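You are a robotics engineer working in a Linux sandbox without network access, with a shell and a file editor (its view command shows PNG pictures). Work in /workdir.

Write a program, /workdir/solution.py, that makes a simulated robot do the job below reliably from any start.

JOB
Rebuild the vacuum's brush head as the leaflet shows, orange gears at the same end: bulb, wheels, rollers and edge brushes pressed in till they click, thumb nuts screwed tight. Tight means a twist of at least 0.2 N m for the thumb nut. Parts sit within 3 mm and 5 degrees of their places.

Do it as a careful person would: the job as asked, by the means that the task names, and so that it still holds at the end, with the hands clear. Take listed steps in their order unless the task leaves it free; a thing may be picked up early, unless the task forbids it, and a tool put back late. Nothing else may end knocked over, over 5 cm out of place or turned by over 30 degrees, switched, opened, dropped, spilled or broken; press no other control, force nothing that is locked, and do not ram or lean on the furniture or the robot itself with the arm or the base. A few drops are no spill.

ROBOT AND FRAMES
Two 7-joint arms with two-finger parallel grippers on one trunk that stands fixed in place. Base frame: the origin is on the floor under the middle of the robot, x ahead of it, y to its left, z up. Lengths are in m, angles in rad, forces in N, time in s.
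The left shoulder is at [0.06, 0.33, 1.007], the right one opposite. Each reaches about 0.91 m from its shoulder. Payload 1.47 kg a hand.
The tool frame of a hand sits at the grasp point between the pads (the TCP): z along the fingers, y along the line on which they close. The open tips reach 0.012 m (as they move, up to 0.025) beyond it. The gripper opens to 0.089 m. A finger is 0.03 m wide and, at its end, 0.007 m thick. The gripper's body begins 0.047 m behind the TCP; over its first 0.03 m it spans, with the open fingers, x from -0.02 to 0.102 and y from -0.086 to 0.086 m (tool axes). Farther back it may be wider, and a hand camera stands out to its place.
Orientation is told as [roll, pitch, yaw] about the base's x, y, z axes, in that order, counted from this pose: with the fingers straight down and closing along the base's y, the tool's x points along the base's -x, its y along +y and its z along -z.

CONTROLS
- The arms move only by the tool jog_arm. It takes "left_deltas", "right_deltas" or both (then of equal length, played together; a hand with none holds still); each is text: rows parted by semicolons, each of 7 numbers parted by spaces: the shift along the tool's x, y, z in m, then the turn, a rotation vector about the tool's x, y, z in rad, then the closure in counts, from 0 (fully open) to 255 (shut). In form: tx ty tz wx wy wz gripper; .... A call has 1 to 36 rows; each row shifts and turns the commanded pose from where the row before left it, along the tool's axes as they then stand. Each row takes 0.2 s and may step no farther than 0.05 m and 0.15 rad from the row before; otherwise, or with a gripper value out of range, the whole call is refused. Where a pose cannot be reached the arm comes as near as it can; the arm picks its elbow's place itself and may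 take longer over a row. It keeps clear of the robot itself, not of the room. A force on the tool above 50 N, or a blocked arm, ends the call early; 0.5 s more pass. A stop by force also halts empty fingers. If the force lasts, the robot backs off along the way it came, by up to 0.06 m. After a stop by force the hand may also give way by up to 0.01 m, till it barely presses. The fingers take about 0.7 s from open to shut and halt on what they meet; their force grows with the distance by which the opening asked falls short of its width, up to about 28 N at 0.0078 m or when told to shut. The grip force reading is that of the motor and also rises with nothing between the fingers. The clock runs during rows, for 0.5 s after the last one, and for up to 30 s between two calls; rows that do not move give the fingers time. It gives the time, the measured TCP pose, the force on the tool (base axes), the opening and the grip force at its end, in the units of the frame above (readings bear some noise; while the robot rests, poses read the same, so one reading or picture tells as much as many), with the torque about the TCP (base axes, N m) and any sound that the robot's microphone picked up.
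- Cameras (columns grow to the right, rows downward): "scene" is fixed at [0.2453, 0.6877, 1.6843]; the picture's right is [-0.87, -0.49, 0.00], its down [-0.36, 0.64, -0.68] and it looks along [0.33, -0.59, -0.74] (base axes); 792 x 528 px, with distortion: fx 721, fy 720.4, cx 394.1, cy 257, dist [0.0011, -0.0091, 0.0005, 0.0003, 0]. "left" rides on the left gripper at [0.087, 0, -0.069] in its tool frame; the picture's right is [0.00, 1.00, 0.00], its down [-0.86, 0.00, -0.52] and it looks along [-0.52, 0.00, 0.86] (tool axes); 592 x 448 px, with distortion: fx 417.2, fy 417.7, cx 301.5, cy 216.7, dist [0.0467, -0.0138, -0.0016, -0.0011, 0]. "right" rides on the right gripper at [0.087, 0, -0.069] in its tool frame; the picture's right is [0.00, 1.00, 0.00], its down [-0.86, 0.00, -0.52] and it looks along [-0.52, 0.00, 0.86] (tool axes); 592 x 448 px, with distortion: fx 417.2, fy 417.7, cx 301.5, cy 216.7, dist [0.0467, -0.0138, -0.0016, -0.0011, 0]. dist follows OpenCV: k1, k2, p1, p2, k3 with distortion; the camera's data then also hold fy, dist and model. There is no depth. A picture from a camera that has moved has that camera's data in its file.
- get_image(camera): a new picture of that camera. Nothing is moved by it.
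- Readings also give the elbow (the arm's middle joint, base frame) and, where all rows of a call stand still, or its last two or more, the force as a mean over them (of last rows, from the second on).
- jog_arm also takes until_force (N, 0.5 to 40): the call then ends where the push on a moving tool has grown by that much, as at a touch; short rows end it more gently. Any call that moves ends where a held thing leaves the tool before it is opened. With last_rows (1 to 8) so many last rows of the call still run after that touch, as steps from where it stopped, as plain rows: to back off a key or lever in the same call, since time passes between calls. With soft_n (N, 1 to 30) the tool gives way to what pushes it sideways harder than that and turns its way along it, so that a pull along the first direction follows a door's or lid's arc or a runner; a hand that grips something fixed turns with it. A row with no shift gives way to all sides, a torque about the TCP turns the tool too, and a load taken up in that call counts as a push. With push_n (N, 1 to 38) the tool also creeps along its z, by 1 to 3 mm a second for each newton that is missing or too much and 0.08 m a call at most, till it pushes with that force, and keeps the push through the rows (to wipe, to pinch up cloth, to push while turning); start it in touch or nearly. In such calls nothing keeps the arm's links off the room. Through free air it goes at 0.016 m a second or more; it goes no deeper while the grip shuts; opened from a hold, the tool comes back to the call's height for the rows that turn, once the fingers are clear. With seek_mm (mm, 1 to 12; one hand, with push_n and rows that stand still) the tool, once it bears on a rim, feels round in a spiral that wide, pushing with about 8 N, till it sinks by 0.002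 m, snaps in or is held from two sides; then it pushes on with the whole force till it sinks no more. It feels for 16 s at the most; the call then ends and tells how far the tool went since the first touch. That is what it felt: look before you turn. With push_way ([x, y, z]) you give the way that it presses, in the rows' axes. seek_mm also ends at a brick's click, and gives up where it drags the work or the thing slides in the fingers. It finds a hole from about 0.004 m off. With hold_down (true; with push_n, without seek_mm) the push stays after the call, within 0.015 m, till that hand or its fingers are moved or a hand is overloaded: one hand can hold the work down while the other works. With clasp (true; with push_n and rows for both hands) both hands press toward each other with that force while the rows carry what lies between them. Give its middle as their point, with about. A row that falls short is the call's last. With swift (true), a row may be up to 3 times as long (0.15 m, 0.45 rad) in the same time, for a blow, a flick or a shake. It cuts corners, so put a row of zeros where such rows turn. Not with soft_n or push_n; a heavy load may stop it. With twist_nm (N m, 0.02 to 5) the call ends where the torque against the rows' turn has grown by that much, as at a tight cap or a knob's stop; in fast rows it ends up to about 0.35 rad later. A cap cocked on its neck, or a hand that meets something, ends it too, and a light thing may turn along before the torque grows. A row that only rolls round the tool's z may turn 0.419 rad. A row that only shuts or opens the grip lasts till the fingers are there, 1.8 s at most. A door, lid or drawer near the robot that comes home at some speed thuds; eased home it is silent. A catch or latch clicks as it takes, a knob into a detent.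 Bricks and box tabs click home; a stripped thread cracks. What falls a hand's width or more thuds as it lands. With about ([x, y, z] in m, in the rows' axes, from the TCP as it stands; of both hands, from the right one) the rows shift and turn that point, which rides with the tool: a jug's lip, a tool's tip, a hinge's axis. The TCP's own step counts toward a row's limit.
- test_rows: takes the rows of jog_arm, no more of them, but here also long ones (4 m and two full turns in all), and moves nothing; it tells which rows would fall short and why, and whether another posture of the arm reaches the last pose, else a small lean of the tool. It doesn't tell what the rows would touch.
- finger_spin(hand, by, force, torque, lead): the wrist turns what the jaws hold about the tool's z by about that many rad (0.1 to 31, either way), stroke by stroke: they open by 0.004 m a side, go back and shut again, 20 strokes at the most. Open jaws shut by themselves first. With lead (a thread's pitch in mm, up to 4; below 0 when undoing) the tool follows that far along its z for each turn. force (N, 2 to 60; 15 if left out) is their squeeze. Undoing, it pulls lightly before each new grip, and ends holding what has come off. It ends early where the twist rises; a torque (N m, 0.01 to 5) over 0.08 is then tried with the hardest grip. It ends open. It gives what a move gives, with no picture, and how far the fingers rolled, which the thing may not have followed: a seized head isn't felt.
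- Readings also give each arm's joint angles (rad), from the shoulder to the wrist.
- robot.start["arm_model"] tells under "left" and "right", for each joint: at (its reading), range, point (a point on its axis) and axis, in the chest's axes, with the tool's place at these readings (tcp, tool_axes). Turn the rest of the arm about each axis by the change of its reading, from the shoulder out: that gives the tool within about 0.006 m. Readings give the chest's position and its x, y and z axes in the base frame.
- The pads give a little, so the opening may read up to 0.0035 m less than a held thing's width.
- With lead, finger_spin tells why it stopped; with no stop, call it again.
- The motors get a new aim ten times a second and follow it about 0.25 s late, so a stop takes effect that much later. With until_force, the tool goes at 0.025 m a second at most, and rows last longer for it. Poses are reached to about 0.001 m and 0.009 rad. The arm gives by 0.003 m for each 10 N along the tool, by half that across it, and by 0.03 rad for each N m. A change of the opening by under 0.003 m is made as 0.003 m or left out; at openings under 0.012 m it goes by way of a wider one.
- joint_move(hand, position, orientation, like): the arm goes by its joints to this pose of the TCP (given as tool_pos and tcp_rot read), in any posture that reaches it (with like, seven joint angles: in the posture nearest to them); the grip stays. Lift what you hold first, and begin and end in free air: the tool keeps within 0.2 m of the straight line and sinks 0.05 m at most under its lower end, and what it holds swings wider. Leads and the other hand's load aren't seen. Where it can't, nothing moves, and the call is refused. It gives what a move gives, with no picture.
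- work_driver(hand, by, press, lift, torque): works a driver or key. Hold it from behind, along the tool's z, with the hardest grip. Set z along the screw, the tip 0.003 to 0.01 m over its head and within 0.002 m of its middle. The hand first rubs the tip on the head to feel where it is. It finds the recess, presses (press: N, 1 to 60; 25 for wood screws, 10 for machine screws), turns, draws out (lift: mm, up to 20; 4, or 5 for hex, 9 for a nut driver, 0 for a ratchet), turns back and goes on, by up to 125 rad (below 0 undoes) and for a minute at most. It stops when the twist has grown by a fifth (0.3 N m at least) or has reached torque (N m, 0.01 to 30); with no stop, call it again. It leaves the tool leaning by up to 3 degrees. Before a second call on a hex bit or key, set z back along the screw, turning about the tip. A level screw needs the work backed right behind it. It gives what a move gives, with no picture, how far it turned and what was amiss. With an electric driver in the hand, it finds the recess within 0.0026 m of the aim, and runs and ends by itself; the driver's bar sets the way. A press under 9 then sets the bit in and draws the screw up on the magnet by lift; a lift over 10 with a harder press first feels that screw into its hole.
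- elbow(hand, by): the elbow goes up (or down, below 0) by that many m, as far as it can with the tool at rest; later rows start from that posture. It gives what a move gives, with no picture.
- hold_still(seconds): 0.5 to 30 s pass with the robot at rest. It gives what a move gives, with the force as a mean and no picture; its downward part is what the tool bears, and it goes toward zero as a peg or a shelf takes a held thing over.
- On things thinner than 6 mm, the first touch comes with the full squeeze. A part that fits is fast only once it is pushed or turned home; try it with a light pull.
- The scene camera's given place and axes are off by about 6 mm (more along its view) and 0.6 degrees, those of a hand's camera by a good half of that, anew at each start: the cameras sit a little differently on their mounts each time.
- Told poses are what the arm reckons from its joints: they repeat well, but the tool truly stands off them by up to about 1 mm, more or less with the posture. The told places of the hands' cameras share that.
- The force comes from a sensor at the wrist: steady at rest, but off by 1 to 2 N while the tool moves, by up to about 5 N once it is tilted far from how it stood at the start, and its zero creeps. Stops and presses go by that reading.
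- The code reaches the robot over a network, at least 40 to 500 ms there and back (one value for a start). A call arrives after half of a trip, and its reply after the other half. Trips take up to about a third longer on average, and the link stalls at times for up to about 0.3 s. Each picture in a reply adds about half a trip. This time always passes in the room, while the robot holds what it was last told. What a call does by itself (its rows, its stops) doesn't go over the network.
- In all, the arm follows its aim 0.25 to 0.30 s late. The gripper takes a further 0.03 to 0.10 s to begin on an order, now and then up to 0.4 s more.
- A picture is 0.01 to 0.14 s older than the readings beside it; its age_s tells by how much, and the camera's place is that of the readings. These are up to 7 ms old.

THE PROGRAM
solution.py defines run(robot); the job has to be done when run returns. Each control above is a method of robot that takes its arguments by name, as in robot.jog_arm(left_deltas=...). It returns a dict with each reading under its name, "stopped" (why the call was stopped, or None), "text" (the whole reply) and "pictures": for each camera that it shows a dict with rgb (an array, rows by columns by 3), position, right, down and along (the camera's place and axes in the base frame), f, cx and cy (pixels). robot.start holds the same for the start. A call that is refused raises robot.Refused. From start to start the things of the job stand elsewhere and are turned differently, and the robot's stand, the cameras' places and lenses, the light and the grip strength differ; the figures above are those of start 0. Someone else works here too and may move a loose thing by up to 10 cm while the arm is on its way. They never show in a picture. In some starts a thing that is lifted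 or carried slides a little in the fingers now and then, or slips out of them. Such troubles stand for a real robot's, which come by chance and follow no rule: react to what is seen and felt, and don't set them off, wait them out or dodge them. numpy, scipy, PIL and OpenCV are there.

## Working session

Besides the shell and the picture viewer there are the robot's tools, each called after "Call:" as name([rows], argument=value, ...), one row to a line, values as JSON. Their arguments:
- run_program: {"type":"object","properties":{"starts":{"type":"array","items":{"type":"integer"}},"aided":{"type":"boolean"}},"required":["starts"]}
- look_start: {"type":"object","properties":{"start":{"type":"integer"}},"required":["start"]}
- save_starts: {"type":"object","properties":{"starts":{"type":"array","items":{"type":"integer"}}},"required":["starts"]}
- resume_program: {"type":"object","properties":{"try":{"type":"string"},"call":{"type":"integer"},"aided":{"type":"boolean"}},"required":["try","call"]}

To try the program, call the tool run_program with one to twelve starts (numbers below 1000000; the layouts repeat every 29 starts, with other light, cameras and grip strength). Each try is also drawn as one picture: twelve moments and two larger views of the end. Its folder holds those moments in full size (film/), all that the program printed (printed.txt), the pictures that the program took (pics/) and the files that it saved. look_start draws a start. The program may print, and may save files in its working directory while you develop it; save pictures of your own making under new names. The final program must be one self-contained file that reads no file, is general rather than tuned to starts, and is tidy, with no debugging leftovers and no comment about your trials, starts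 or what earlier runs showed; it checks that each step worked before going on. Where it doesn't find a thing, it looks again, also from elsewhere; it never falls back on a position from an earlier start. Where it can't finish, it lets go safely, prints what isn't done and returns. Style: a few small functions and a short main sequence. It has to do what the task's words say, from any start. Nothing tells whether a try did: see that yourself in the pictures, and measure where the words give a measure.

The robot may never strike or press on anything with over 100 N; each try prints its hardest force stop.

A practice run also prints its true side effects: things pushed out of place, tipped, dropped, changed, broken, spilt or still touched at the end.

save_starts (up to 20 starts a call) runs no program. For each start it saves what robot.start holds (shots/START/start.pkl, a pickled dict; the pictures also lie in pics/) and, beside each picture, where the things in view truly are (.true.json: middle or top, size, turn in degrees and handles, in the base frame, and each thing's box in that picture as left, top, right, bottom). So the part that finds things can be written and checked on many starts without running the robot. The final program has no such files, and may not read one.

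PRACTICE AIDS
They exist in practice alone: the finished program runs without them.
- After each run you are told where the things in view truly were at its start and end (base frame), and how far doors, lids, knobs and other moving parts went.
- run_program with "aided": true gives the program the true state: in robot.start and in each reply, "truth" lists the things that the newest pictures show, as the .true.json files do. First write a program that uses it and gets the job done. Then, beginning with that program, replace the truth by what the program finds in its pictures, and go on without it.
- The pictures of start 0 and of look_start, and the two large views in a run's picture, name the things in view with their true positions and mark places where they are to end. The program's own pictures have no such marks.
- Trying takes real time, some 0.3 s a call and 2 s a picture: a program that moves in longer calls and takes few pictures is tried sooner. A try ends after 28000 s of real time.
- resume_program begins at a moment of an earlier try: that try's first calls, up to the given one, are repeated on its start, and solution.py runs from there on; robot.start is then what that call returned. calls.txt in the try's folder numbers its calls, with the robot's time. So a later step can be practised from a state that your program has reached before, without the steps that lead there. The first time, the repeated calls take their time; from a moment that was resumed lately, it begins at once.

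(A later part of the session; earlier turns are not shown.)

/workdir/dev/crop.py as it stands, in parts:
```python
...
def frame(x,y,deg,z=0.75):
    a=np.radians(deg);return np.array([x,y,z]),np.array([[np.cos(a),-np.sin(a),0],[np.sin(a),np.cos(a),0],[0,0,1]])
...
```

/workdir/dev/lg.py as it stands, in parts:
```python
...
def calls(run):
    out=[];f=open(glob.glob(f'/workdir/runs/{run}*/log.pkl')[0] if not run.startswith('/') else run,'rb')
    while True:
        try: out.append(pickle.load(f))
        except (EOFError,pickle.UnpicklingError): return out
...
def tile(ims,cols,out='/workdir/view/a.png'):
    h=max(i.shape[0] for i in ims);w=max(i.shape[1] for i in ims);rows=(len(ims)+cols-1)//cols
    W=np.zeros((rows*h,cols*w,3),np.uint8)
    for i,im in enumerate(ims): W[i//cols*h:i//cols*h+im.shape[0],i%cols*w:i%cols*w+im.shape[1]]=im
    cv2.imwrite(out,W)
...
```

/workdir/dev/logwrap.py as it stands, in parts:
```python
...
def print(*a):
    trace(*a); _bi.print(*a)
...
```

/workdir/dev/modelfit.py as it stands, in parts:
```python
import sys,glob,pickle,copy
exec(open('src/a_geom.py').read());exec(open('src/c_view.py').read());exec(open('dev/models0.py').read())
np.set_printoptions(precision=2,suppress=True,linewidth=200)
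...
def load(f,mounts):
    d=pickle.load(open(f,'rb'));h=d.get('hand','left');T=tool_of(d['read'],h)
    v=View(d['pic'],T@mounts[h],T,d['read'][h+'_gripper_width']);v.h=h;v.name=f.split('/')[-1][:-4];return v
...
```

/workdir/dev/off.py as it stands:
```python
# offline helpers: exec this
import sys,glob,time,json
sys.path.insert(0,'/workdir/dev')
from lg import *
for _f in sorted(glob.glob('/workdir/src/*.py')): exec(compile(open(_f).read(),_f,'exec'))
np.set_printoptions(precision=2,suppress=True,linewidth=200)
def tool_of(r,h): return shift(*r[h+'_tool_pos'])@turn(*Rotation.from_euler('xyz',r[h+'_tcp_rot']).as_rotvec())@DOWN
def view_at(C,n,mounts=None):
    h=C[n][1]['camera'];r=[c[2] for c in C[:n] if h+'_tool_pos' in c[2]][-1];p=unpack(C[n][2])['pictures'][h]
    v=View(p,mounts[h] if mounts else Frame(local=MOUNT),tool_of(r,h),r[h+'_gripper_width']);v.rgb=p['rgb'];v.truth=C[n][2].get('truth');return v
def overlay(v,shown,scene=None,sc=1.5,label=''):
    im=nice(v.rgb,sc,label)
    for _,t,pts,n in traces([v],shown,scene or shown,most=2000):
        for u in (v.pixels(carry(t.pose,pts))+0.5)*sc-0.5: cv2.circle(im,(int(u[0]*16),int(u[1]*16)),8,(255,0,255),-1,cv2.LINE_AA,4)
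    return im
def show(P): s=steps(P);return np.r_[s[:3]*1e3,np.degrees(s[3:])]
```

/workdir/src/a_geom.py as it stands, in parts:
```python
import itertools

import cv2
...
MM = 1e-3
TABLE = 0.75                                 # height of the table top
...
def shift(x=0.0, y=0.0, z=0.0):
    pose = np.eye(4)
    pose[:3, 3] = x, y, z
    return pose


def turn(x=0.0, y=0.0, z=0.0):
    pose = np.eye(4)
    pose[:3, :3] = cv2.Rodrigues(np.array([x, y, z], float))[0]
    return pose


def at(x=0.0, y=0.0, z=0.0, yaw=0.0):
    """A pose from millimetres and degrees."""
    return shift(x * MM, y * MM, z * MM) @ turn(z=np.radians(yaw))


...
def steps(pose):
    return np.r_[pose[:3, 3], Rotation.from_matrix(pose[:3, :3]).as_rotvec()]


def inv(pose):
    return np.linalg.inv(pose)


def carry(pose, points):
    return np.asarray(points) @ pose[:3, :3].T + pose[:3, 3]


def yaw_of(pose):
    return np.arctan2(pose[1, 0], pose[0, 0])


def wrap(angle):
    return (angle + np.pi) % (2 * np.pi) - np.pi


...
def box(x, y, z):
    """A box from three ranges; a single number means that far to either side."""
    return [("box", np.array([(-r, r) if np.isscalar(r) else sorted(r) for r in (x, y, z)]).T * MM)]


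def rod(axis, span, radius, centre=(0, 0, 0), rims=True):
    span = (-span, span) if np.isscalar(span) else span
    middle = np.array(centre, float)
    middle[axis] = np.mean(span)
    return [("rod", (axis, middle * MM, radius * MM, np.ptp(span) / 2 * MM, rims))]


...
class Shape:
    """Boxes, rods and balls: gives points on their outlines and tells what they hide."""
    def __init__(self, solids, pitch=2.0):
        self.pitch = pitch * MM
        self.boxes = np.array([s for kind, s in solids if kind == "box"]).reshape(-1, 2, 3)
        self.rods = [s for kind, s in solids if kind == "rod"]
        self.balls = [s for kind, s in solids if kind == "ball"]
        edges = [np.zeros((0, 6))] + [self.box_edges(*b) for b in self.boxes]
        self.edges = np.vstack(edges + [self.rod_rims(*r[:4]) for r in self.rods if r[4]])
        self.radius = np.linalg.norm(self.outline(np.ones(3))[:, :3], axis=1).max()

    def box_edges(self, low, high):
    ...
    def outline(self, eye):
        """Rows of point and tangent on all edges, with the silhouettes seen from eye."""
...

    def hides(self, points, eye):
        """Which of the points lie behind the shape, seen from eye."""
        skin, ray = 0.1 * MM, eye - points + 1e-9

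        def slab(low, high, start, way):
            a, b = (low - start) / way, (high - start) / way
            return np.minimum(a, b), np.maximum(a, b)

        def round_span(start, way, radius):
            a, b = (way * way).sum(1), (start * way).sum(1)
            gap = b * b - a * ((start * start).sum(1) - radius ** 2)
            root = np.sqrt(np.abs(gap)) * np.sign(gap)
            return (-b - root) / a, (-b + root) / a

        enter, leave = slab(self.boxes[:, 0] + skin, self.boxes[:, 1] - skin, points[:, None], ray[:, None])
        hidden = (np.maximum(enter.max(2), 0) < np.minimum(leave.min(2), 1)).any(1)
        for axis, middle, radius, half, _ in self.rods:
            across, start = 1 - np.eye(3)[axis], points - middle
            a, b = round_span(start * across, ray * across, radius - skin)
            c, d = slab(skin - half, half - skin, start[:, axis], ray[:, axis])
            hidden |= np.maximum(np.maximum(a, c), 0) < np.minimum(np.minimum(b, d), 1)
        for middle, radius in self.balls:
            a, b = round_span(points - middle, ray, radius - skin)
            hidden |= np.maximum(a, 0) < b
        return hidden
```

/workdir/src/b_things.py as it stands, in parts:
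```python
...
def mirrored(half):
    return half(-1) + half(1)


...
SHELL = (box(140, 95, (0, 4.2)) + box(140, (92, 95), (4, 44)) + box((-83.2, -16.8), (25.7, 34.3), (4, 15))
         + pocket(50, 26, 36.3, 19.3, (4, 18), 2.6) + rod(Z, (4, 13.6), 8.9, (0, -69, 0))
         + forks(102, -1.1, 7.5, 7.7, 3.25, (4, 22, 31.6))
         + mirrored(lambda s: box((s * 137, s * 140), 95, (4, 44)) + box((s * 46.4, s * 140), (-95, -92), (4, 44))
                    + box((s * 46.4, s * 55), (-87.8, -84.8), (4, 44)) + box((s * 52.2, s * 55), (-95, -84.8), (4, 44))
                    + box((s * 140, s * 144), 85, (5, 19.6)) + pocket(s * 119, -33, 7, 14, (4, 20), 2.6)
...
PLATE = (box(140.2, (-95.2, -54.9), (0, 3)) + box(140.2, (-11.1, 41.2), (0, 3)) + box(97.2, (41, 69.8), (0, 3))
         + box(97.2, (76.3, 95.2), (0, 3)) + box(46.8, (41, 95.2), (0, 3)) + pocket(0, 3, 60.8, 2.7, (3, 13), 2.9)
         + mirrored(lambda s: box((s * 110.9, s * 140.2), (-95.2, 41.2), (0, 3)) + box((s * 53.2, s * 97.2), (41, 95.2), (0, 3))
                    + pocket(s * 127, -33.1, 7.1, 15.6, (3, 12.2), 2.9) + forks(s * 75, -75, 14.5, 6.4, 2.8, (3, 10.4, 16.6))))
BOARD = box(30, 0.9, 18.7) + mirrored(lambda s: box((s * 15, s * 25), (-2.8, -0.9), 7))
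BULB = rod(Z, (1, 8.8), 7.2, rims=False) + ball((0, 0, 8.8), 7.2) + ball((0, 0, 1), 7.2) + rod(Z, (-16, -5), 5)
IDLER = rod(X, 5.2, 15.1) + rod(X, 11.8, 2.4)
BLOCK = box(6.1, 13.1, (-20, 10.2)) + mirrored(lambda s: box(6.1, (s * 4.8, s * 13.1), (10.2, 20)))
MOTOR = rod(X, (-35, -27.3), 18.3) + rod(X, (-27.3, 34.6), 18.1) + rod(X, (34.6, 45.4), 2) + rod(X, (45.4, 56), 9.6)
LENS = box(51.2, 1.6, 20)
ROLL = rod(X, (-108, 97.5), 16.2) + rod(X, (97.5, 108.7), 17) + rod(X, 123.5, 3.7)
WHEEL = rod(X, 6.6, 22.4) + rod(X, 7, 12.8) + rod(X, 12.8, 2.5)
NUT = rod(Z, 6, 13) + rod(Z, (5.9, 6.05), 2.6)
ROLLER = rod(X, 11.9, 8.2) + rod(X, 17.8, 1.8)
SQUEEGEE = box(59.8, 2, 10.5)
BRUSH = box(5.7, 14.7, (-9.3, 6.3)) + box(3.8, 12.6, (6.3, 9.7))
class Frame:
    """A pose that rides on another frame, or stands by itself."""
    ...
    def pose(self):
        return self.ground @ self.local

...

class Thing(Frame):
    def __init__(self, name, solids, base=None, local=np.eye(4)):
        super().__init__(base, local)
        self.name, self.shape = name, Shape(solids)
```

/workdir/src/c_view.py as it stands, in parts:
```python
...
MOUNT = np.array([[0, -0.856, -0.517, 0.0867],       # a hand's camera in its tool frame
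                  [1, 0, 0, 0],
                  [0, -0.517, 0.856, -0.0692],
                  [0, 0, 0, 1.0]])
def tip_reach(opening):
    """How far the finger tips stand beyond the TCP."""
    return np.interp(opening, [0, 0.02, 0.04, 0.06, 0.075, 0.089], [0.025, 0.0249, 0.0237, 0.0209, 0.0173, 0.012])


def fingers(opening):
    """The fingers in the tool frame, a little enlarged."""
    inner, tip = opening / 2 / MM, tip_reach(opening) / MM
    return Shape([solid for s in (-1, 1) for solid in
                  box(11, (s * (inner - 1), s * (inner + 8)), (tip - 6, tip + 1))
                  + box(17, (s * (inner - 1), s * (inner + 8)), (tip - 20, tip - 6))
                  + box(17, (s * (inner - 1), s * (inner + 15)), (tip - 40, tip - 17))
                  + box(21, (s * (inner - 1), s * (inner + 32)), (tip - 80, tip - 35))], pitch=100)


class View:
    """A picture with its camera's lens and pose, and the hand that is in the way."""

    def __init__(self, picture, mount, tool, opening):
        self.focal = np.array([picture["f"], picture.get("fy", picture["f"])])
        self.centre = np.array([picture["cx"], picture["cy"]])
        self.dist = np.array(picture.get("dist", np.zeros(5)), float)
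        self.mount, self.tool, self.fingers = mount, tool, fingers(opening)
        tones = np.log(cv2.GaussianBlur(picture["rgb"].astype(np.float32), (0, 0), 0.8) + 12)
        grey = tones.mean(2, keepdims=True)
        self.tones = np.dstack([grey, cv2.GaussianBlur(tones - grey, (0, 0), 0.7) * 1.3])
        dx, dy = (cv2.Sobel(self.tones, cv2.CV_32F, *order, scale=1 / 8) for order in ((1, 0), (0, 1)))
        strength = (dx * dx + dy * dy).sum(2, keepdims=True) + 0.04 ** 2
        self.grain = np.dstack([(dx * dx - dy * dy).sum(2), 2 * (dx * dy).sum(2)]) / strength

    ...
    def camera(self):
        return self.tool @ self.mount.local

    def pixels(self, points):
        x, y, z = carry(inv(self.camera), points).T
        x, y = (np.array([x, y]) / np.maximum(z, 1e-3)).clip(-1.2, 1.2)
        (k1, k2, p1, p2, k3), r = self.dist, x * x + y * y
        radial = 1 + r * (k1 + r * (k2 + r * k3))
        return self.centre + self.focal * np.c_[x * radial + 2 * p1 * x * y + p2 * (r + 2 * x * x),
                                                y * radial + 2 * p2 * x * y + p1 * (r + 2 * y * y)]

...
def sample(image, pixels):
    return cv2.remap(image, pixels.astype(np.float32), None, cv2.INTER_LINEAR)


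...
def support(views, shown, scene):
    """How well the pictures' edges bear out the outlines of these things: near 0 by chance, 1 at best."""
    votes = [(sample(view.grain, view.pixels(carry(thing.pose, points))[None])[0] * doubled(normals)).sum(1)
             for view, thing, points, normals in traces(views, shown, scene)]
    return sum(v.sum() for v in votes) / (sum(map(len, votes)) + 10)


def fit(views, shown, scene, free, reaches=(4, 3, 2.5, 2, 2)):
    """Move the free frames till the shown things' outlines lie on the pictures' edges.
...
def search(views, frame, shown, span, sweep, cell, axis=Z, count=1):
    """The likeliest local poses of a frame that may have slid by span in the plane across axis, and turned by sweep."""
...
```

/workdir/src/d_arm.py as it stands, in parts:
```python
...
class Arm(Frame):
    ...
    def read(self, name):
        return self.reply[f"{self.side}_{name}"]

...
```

```bash
cd /workdir; python3 - <<'E'
s=open('src/a_geom.py').read()
s=s.replace('''        self.radius = np.linalg.norm(self.outline(np.ones(3))[:, :3], axis=1).max()
''','''        self.skin = np.unique(np.vstack([self.outline(eye)[:, :3] for eye in np.r_[np.eye(3), 1 - np.eye(3), [[1, 1, -1]]]]), axis=0)
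        self.radius = np.linalg.norm(self.skin, axis=1).max()
''')
s=s.replace('''    def hides(self, points, eye):''','''    def distance(self, points):
        """How far each point is from the shape (below 0 inside)."""
        beyond = [np.maximum(self.boxes[:, 0] - points[:, None], points[:, None] - self.boxes[:, 1])]
        for axis, middle, radius, half, _ in self.rods:
            out = np.linalg.norm(np.delete(points - middle, axis, 1), axis=1) - radius
            beyond.append(np.c_[out, np.abs(points - middle)[:, axis] - half, out * 0 - 1][:, None])
        for middle, radius in self.balls:
            beyond.append(np.c_[np.linalg.norm(points - middle, axis=1) - radius, -np.ones((len(points), 2))][:, None])
        beyond = np.hstack(beyond)
        return (np.linalg.norm(np.maximum(beyond, 0), axis=2) + np.minimum(beyond.max(2), 0)).min(1)

    def hides(self, points, eye):''')
s+='''

def gap(shape, pose, things):
    """The least distance from a shape to any of the things, told up to 2 cm."""
    least = 0.02
    for thing in things:
        relative = inv(pose) @ thing.pose
        for solid, points in (shape, carry(relative, thing.shape.skin)), (thing.shape, carry(inv(relative), shape.skin)):
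            near = ((points > solid.skin.min(0) - least) & (points < solid.skin.max(0) + least)).all(1)
            least = solid.distance(points[near]).min(initial=least)
    return least
'''
open('src/a_geom.py','w').write(s)
E
cat > /tmp/t2.py <<'E'
exec(open('/workdir/dev/off.py').read())
T=Frame(local=shift(z=TABLE))
grey=Thing('grey',SOLE_TRAY,T);plate=Thing('plate',PLATE,T)
G=[grey,Thing('q',SQUEEGEE,grey,at(0,-71.7,14.3))]+[Thing('r',ROLLER,grey,at(s*105,-79.5,15.6)) for s in(-1,1)]
ims=[]
for st in (1,2,3,4,5,6,7,10):
    C=calls(f'/workdir/runs/007_start{st}/log.pkl');v=view_at(C,9);scene=[]
    for S,z in(([plate],12.3),(G,0)):
        t=S[0];t.local=shift(0.7,v.camera[1,3],z*MM);res=[];scene+=S
        for c in search([v],t,S,0.25,np.pi,0.006,count=3):
            t.local=c;t.local=search([v],t,S,0.008,0.06,0.002)[0];fit([v],S,scene,{t:(5,5,5,0.3,0.3,3)});res.append((support([v],S,scene),t.local))
        t.local=max(res,key=lambda r:r[0])[1];print(st,t.name,np.array([r[0] for r in res]))
    for nm,sol,rests in [('nut',NUT,[at(z=10)])]*2+[('brush',BRUSH,[at(z=13.3),at(z=9.7)@turn(y=np.pi/2)])]*2:
        t=Thing(nm,sol,grey);res=[];t0=time.time()
        for k,r in enumerate(rests):
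            t.local=r
            for c in search([v],t,[t],0.17,0 if nm=='nut' else np.pi,0.002,count=12):
                t.local=c
                if gap(t.shape,t.pose+np.outer([0,0,0.002,0],[0,0,0,1]),scene)<-0.002: continue
                fit([v],[t],scene+[t],{t:(2,2,0.3,0,0,8)},(2.5,2,2));res.append((support([v],[t],scene+[t]),t.local,k))
        res.sort(key=lambda r:-r[0]);t.local=res[0][1];scene.append(t)
        print('   ',nm,[(round(float(r[0]),2),r[2],*np.round(r[1][:2,3]*1e3).astype(int).tolist()) for r in res[:5]],'%.1f'%(time.time()-t0))
    u=v.pixels(carry(grey.pose,[[0,-0.11,0]]))[0].astype(int)*3
    ims.append(overlay(v,scene[-4:],scene,sc=3)[u[1]-150:u[1]+150,u[0]-400:u[0]+400])
    xs=np.arange(0.38,grey.pose[0,3]-0.17,0.002);P=np.array([[[x,y,TABLE] for y in np.linspace(-.25,.25,51)] for x in xs])
    pr=np.median(sample(view_at(C,11).tones,view_at(C,11).pixels(P.reshape(-1,3)).reshape(len(xs),-1,2)),1);d=np.linalg.norm((pr[6:]-pr[:-6])[:,1:],axis=1)
    print('   edge',xs[3:-3][d.argmax()],d.max(),np.sort(d)[-12])
tile(ims,2)
E
python3 /tmp/t2.py
```

```text
1 plate [0.64 0.24 0.27]
1 grey [0.61 0.46 0.26]
    nut [(0.81, 0, 30, -125), (0.33, 0, 96, 22), (0.3, 0, -88, -128), (0.25, 0, -98, 22), (0.25, 0, 60, 22)] 0.1
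    nut [(0.33, 0, 96, 22), (0.3, 0, -88, -128), (0.25, 0, -98, 22), (0.25, 0, 60, 22), (0.23, 0, 66, -140)] 0.1
    brush [(0.71, 1, 69, -138), (0.68, 1, 71, -140), (0.62, 0, -94, -130), (0.62, 0, -94, -130), (0.55, 0, 72, -139)] 0.8
    brush [(0.69, 1, 69, -138), (0.62, 0, -94, -130), (0.62, 0, -94, -130), (0.54, 0, 72, -139), (0.54, 0, 72, -139)] 0.8
   edge 0.4860000000000001 0.24388944 0.046059404
2 plate [0.65 0.22 0.22]
2 grey [0.63 0.3  0.48]
    nut [(0.75, 0, -31, -141), (0.71, 0, 24, -144), (0.39, 0, 119, -121), (0.31, 0, -98, 24), (0.3, 0, 127, -124)] 0.1
    nut [(0.71, 0, 24, -144), (0.39, 0, 119, -121), (0.31, 0, -98, 24), (0.3, 0, 127, -124), (0.28, 0, -98, -128)] 0.1
    brush [(0.65, 1, 125, -123), (0.63, 0, -96, -130), (0.63, 0, -96, -130), (0.55, 1, 124, -124), (0.47, 1, -98, -128)] 0.8
    brush [(0.65, 1, 125, -123), (0.63, 0, -96, -130), (0.63, 0, -96, -130), (0.47, 1, -98, -128), (0.42, 1, -96, -128)] 0.8
   edge 0.4820000000000001 0.24553101 0.03692602
3 plate [0.54 0.23 0.22]
3 grey [0.56 0.35 0.35]
    nut [(0.79, 0, 28, -124), (0.78, 0, -30, -124), (0.43, 0, -88, -112), (0.34, 0, 77, -136), (0.23, 0, -96, 18)] 0.1
    nut [(0.78, 0, -30, -124), (0.43, 0, -88, -112), (0.34, 0, 77, -136), (0.23, 0, -96, 18), (0.23, 0, 57, -144)] 0.1
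    brush [(0.68, 1, 77, -134), (0.63, 1, 75, -135), (0.6, 0, 77, -134), (0.6, 0, 77, -134), (0.59, 1, -93, -112)] 0.8
    brush [(0.68, 1, 77, -134), (0.59, 1, -93, -112), (0.53, 1, -92, -109), (0.41, 0, 142, -26), (0.41, 0, 142, -26)] 0.8
   edge 0.5360000000000001 0.26226896 0.048450965
4 plate [0.6  0.32 0.2 ]
4 grey [0.64 0.46 0.3 ]
    nut [(0.82, 0, -30, -125), (0.79, 0, 31, -125), (0.36, 0, -97, 22), (0.35, 0, 90, -130), (0.32, 0, -98, -130)] 0.1
    nut [(0.79, 0, 31, -125), (0.36, 0, -97, 22), (0.35, 0, 90, -130), (0.32, 0, -98, -130), (0.24, 0, 60, 22)] 0.1
    brush [(0.69, 0, -96, -130), (0.69, 0, -96, -130), (0.63, 0, 96, -130), (0.63, 0, 96, -130), (0.48, 1, -96, -129)] 0.7
    brush [(0.63, 0, 96, -130), (0.63, 0, 96, -130), (0.42, 1, 96, -128), (0.42, 1, -96, -128), (0.37, 1, 96, 24)] 0.6
   edge 0.5240000000000001 0.23211631 0.043468807
5 plate [0.66 0.23 0.18]
5 grey [0.62 0.48 0.36]
    nut [(0.83, 0, -30, -124), (0.81, 0, 30, -125), (0.36, 0, -96, 22), (0.33, 0, 84, -144), (0.31, 0, 98, 22)] 0.1
    nut [(0.81, 0, 30, -125), (0.36, 0, -96, 22), (0.33, 0, 84, -144), (0.31, 0, 98, 22), (0.25, 0, -76, -124)] 0.1
    brush [(0.68, 1, -79, -121), (0.67, 1, -79, -121), (0.62, 1, 82, -143), (0.59, 1, -79, -121), (0.54, 0, -78, -121)] 0.7
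    brush [(0.68, 1, -79, -121), (0.62, 1, 82, -143), (0.47, 0, 79, -144), (0.47, 0, 79, -144), (0.43, 1, 80, -144)] 0.6
   edge 0.4820000000000001 0.19783324 0.050648697
6 plate [0.62 0.23 0.24]
6 grey [0.6  0.41 0.31]
    nut [(0.81, 0, 31, -124), (0.72, 0, -31, -144), (0.36, 0, -96, 22), (0.32, 0, 91, -130), (0.3, 0, -166, 66)] 0.1
    nut [(0.72, 0, -31, -144), (0.36, 0, -96, 22), (0.32, 0, 91, -130), (0.3, 0, -166, 66), (0.29, 0, 98, 20)] 0.1
    brush [(0.62, 0, -94, -130), (0.62, 0, -94, -130), (0.56, 0, 95, -128), (0.56, 0, 95, -128), (0.49, 1, -124, 25)] 0.7
    brush [(0.56, 0, 95, -128), (0.56, 0, 95, -128), (0.49, 1, -124, 25), (0.47, 0, -142, -20), (0.47, 0, -142, -20)] 0.7
   edge 0.5240000000000001 0.23600525 0.043589596
7 plate [0.61 0.26 0.23]
7 grey [0.59 0.41 0.38]
    nut [(0.79, 0, 29, -125), (0.66, 0, -26, -144), (0.37, 0, 130, -23), (0.29, 0, 96, 24), (0.26, 0, -66, -139)] 0.1
    nut [(0.66, 0, -26, -144), (0.37, 0, 130, -23), (0.29, 0, 96, 24), (0.26, 0, -66, -139), (0.23, 0, 58, 22)] 0.1
    brush [(0.66, 1, 110, -117), (0.65, 1, 112, -114), (0.63, 0, 112, -114), (0.63, 0, 112, -114), (0.59, 1, -67, -135)] 0.7
    brush [(0.66, 1, 110, -117), (0.65, 1, 112, -114), (0.61, 0, 111, -116), (0.61, 0, 111, -116), (0.59, 1, -67, -135)] 0.7
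   edge 0.4780000000000001 0.2684521 0.041800395
10 plate [0.66 0.23 0.21]
10 grey [0.59 0.3  0.42]
    nut [(0.81, 0, -12, -114), (0.8, 0, 30, -125), (0.37, 0, -1, -15), (0.31, 0, 90, -128), (0.29, 0, 58, 20)] 0.1
    nut [(0.8, 0, 30, -125), (0.37, 0, -1, -15), (0.31, 0, 90, -128), (0.29, 0, 58, 20), (0.27, 0, -56, 26)] 0.1
    brush [(0.7, 1, -64, -125), (0.63, 0, 94, -130), (0.63, 0, 94, -130), (0.61, 1, -66, -125), (0.61, 1, -67, -125)] 0.7
    brush [(0.71, 1, -64, -125), (0.63, 0, 94, -130), (0.63, 0, 94, -130), (0.57, 1, -67, -125), (0.47, 1, 95, -129)] 0.7
   edge 0.4840000000000001 0.23176761 0.054079607
```

View /workdir/view/a.png

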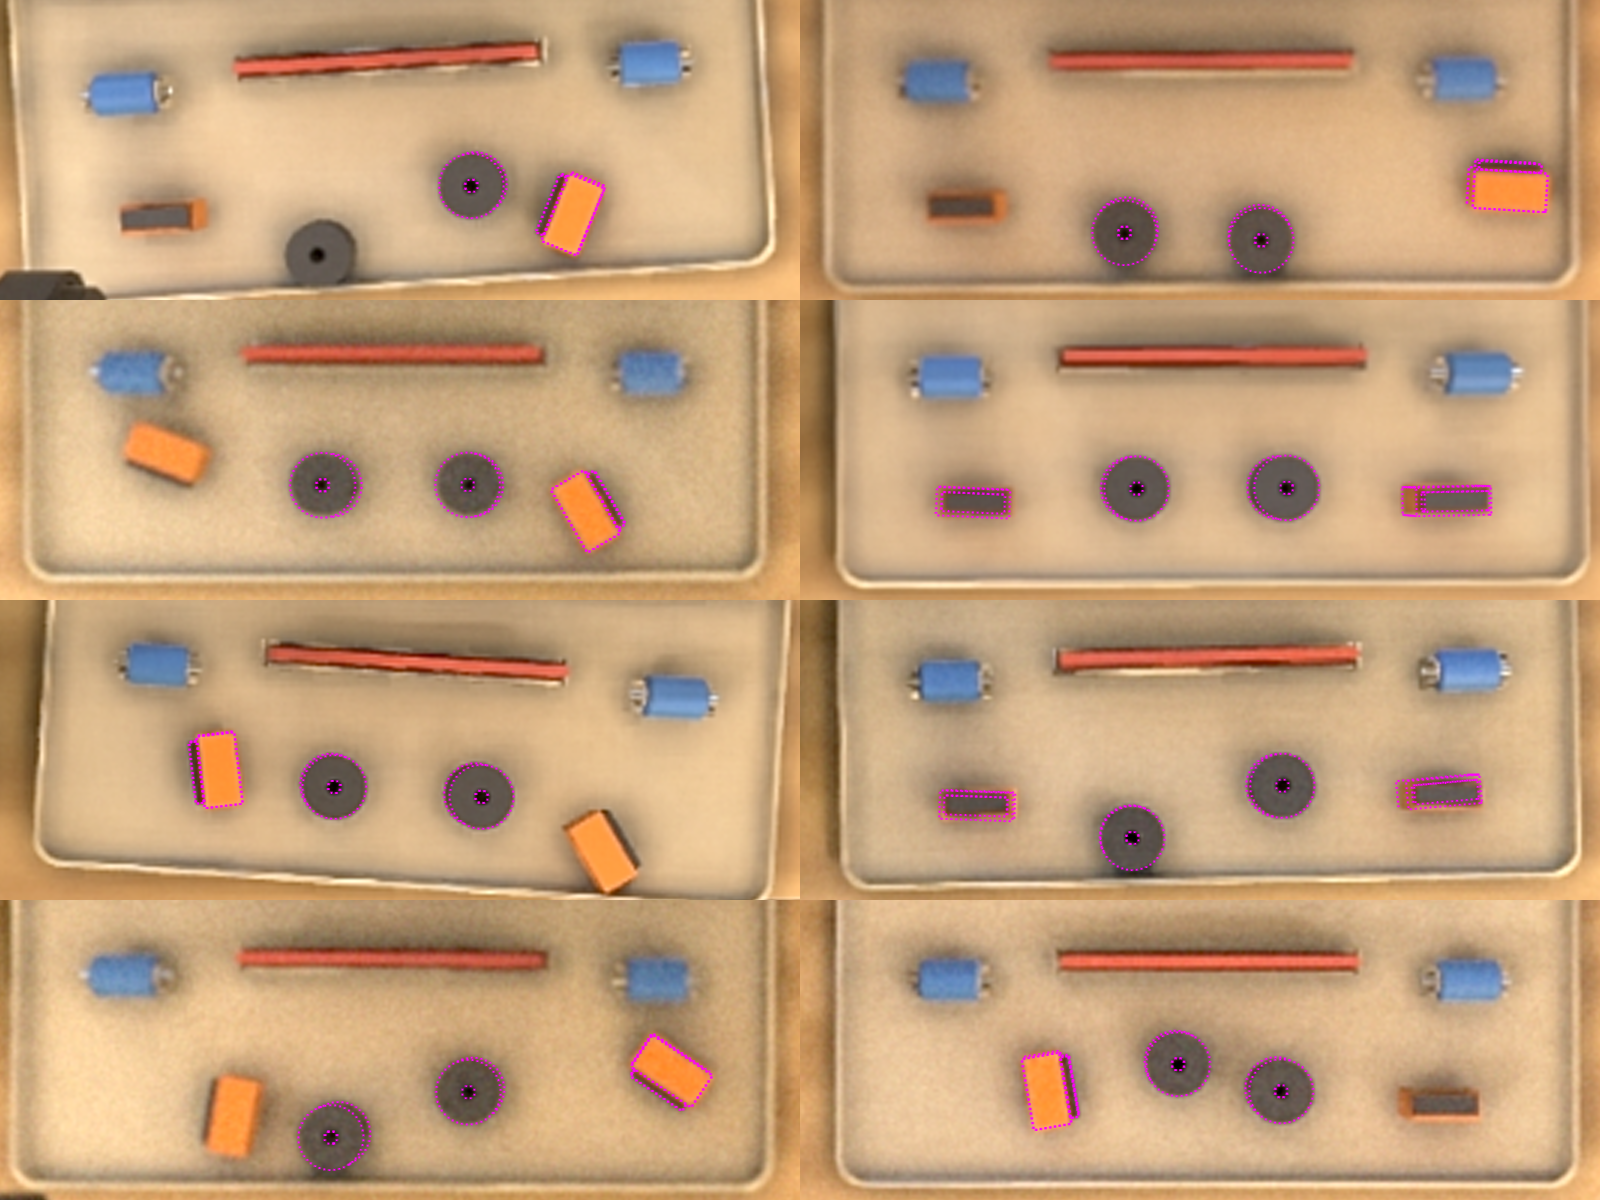

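```bash
cd /workdir; python3 - <<'E'
s=open('src/c_view.py').read()
i=s.index('def fingers(opening):');j=s.index('class View:')
s=s[:i]+'''@functools.cache
def hand_shape(opening_mm, grown=0):
    """The fingers, the gripper with its camera and the wrist, in the tool frame."""
    inner, tip = opening_mm / 2 - grown, tip_reach(opening_mm * MM) / MM + grown
    sections = [(10, 7, 0, 6), (13, 7, 6, 12), (15.5, 7, 12, 18), (16, 14, 18, 37), (20, 31, 37, 80)]
    fingers = mirrored(lambda s: [solid for wide, thick, start, end in sections for solid in
                                  box(wide + grown, (s * inner, s * (inner + thick + 2 * grown)), (tip - end, tip - start))])
    body = box((-20, 50), 86, (-77, -47)) + box((50, 102), 50, (-95, -47)) + rod(Z, (-250, -77), 48)
    return Shape(fingers) if grown else Shape(fingers + body, pitch=3)


'''+s[j:]
s=s.replace("self.mount, self.tool, self.fingers = mount, tool, fingers(opening)","self.mount, self.tool, self.fingers = mount, tool, hand_shape(round(opening / MM), grown=1)")
s=s.replace("(sum(map(len, votes)) + 10)","(sum(map(len, votes)) + 5)")
open('src/c_view.py','w').write(s)
s=open('src/a_geom.py').read()
s=s.replace("import itertools\n","import functools\nimport itertools\nfrom collections import namedtuple\n")
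s=s.replace('''def wrap(angle):''','''def raised(pose, by):
    return shift(z=by) @ pose


def apart(a, b):
    """The distance and the angle between two poses."""
    return np.linalg.norm(steps(inv(a) @ b).reshape(2, 3), axis=1)


def wrap(angle):''')
open('src/a_geom.py','w').write(s)
s=open('src/b_things.py').read()
i=s.index('class Thing(Frame):')
s=s[:i]+'''class Thing(Frame):
    """A frame with a shape. A loose one may be anywhere on its base; height is how far above that it stands."""

    def __init__(self, name, solids, base, local=np.eye(4), loose=True):
        super().__init__(base, local)
        self.name, self.shape, self.loose = name, Shape(solids), loose


# The fingers close along the part's y, turned by yaw, on that width, with their tips at that height over the spot.
Grip = namedtuple("Grip", "yaw width tips spot", defaults=[(0, 0, 0)])


class Part(Thing):
    """A thing with its seat, the turns about z that leave it the same, and the ways to hold it."""

    def __init__(self, name, solids, base, local, seat, grips, turns=(0, 180), loose=False, clicks=False):
        super().__init__(name, solids, base, local, loose)
        self.seat, self.grips, self.turns, self.clicks = seat, grips, turns, clicks


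def parts_in_order(shell, drive, sole):
    """The parts in the order of the leaflet's steps."""
    both, any_turn = (1, -1), range(0, 360, 20)
    plate = Part("sole plate", PLATE, sole, at(0, 58, 12.3), Frame(shell, at(z=44)), [Grip(0, 11.2, 1.5, (0, 3, 3))], [0], loose=True)
    return [
        Part("circuit board", BOARD, drive, at(72.5, 10, 23), Frame(shell, at(-50, 30, 23)), [Grip(0, 1.8, 6)], [0]),
        Part("bulb", BULB, drive, at(-17.5, 0, 20.2), Frame(shell, at(0, -69, 20.2)), [Grip(0, 14.2, -2)], any_turn, clicks=True),
        Part("idler gear", IDLER, drive, at(-22.5, -64.6, 23), Frame(shell, at(102, -1.1, 24.4)), [Grip(0, 30, -4.5)]),
        *[Part("bearing block", BLOCK, drive, at(65 + s * 27.5, -55, 24.1), Frame(shell, at(s * 119, -33, 24.2)),
               [Grip(90, 12.2, 5)]) for s in both],
        Part("motor", MOTOR, drive, at(38.5, 128.5, 22), Frame(shell, at(50, 26, 22.2)), [Grip(0, 36.2, -3)], [0]),
        Part("lens", LENS, drive, at(47.5, 62, 24.1), Frame(shell, at(0, -90, 24.2)), [Grip(0, 3.2, 4)]),
        Part("brush roll", ROLL, drive, at(-85, 0, 27.8, 90), Frame(shell, at(0, -33, 38)), [Grip(0, 33, -6)], [0]),
        *[Part("rear wheel", WHEEL, drive, at(40 + s * 37.5, -124.6, 28.9), Frame(shell, at(s * 115, 67, 41.9)),
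               [Grip(90, 13.6, 10)], clicks=True) for s in both],
        plate,
        *[Part("thumb nut", NUT, sole, at(z=10.2), Frame(shell, at(s * 50, 73, 53)), [Grip(0, 26, -3.5)], any_turn, loose=True)
          for s in both],
        *[Part("front roller", ROLLER, sole, at(s * 105, -79.5, 15.6), Frame(plate, at(s * 75, -75, 12.2)),
               [Grip(0, 16.4, -4)], clicks=True) for s in both],
        Part("squeegee", SQUEEGEE, sole, at(0, -71.7, 14.3), Frame(plate, at(0, 3, 13.5)), [Grip(0, 4, 1.5)]),
        *[Part("edge brush", BRUSH, sole, at(z=13.3), Frame(plate, at(s * 127, -33.1, 12.3)),
               [Grip(0, 29.4, 1), Grip(90, 11.4, 1)], loose=True, clicks=True) for s in both]]
'''
open('src/b_things.py','w').write(s)
E
cat > /tmp/t3.py <<'E'
exec(open('/workdir/dev/off.py').read())
T=Frame(local=shift(z=TABLE));shell=Thing('shell',SHELL,T)
def ld(f,m):
    d=pickle.load(open(f,'rb'));h=d['hand'];v=View(d['pic'],m,tool_of(d['read'],h),d['read'][h+'_gripper_width']);v.rgb=d['pic']['rgb'];return v
rng=np.random.default_rng(0)
for g in('shl','shr'):
  F=sorted(glob.glob(f'/workdir/runs/006_start0/{g}*.pkl'))
  for trial in range(5):
    m=Frame(local=MOUNT);V=[ld(F[int(i)],m) for i in np.linspace(0,len(F)-3,5)+rng.uniform(0,3,5)];P=[];S=[]
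    for v in V:
        shell.local=at(698,-45,0,-89);shell.local=search([v],shell,[shell],0.015,0.05,0.0015)[0]
        fit([v],[shell],[shell],{shell:(3,3,3,.3,.3,2)});P.append(shell.pose[:3,3]);S.append(support([v],[shell],[shell]))
    x=np.linalg.lstsq(np.vstack([np.c_[np.eye(3),v.tool[:3,:3]] for v in V]+[np.eye(6)[2:3]]),np.r_[np.concatenate(P),TABLE],rcond=None)[0]
    m.local=shift(*-x[3:])@m.local;shell.local[:3,3]=x[:3]-[0,0,TABLE]
    shell.local=shift(*shell.local[:3,3])@turn(z=yaw_of(shell.local))
    fit(V,[shell],[shell],{shell:(5,5,1,.1,.1,3),m:(5,5,5,1,1,1)},(6,5,4,3,2.5,2,2,2))
    s=steps(inv(MOUNT)@m.local)*1e3;print(g,np.array(S),round(support(V,[shell],[shell]),2),s,show(shell.local),'pt',(carry(m.local,carry(inv(MOUNT),[0,0,0.06]))-[0,0,0.06])*1e3)
E
python3 /tmp/t3.py
```

```text
shl [0.4  0.69 0.61 0.68 0.52] 0.63 [ 3.62 -4.45 -0.31 -0.87  3.16  8.18] [698.85 -45.71  -0.14  -0.01  -0.04 -89.14] pt [3.86 4.05 1.96]
shl [0.4  0.59 0.75 0.61 0.52] 0.67 [ 3.89 -3.4  -0.93  1.86  2.27 10.84] [698.6  -45.32   0.72  -0.01  -0.01 -89.36] pt [3.63 4.16 1.12]
shl [0.4  0.4  0.68 0.68 0.52] 0.58 [ 5.89 -5.57 -1.25 -3.84 -2.52  4.89] [699.73 -45.5    0.13  -0.05   0.   -89.15] pt [4.92 5.46 1.47]
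shl [0.63 0.61 0.75 0.61 0.63] 0.67 [ 3.95 -4.03 -0.46 -1.    1.82 10.58] [698.69 -45.4    0.28  -0.02  -0.02 -89.39] pt [3.56 4.16 1.6 ]
shl [0.63 0.69 0.75 0.67 0.63] 0.68 [ 3.93 -3.85 -0.51 -0.42  1.87 10.45] [698.66 -45.42   0.39  -0.01  -0.01 -89.34] pt [3.5  4.15 1.52]
shr [0.63 0.71 0.69 0.64 0.69] 0.68 [ 1.12  0.52 -1.63 -1.96 -1.79 -0.36] [698.89 -44.75   0.08   0.04  -0.02 -89.35] pt [ 0.14  0.85 -1.83]
shr [0.7  0.71 0.71 0.64 0.69] 0.71 [ 1.23  1.01 -1.43 -0.32 -2.46 -0.34] [698.94 -44.92   0.11   0.03   0.01 -89.36] pt [-0.17  0.85 -1.77]
shr [0.71 0.71 0.69 0.53 0.69] 0.71 [ 1.19  1.18 -2.02 -0.76 -1.9  -0.51] [698.69 -44.74   0.58   0.03   0.01 -89.33] pt [-0.06  0.89 -2.4 ]
shr [0.63 0.71 0.57 0.72 0.69] 0.69 [ 1.36  1.06 -1.71 -0.1  -2.83 -0.11] [698.94 -44.82   0.17   0.    -0.01 -89.38] pt [-0.03  0.92 -2.02]
shr [0.7  0.67 0.57 0.72 0.65] 0.69 [ 0.9   0.66 -1.34 -0.9  -0.63 -0.78] [698.95 -44.84  -0.29   0.02   0.   -89.3 ] pt [ 0.01  0.81 -1.56]
```

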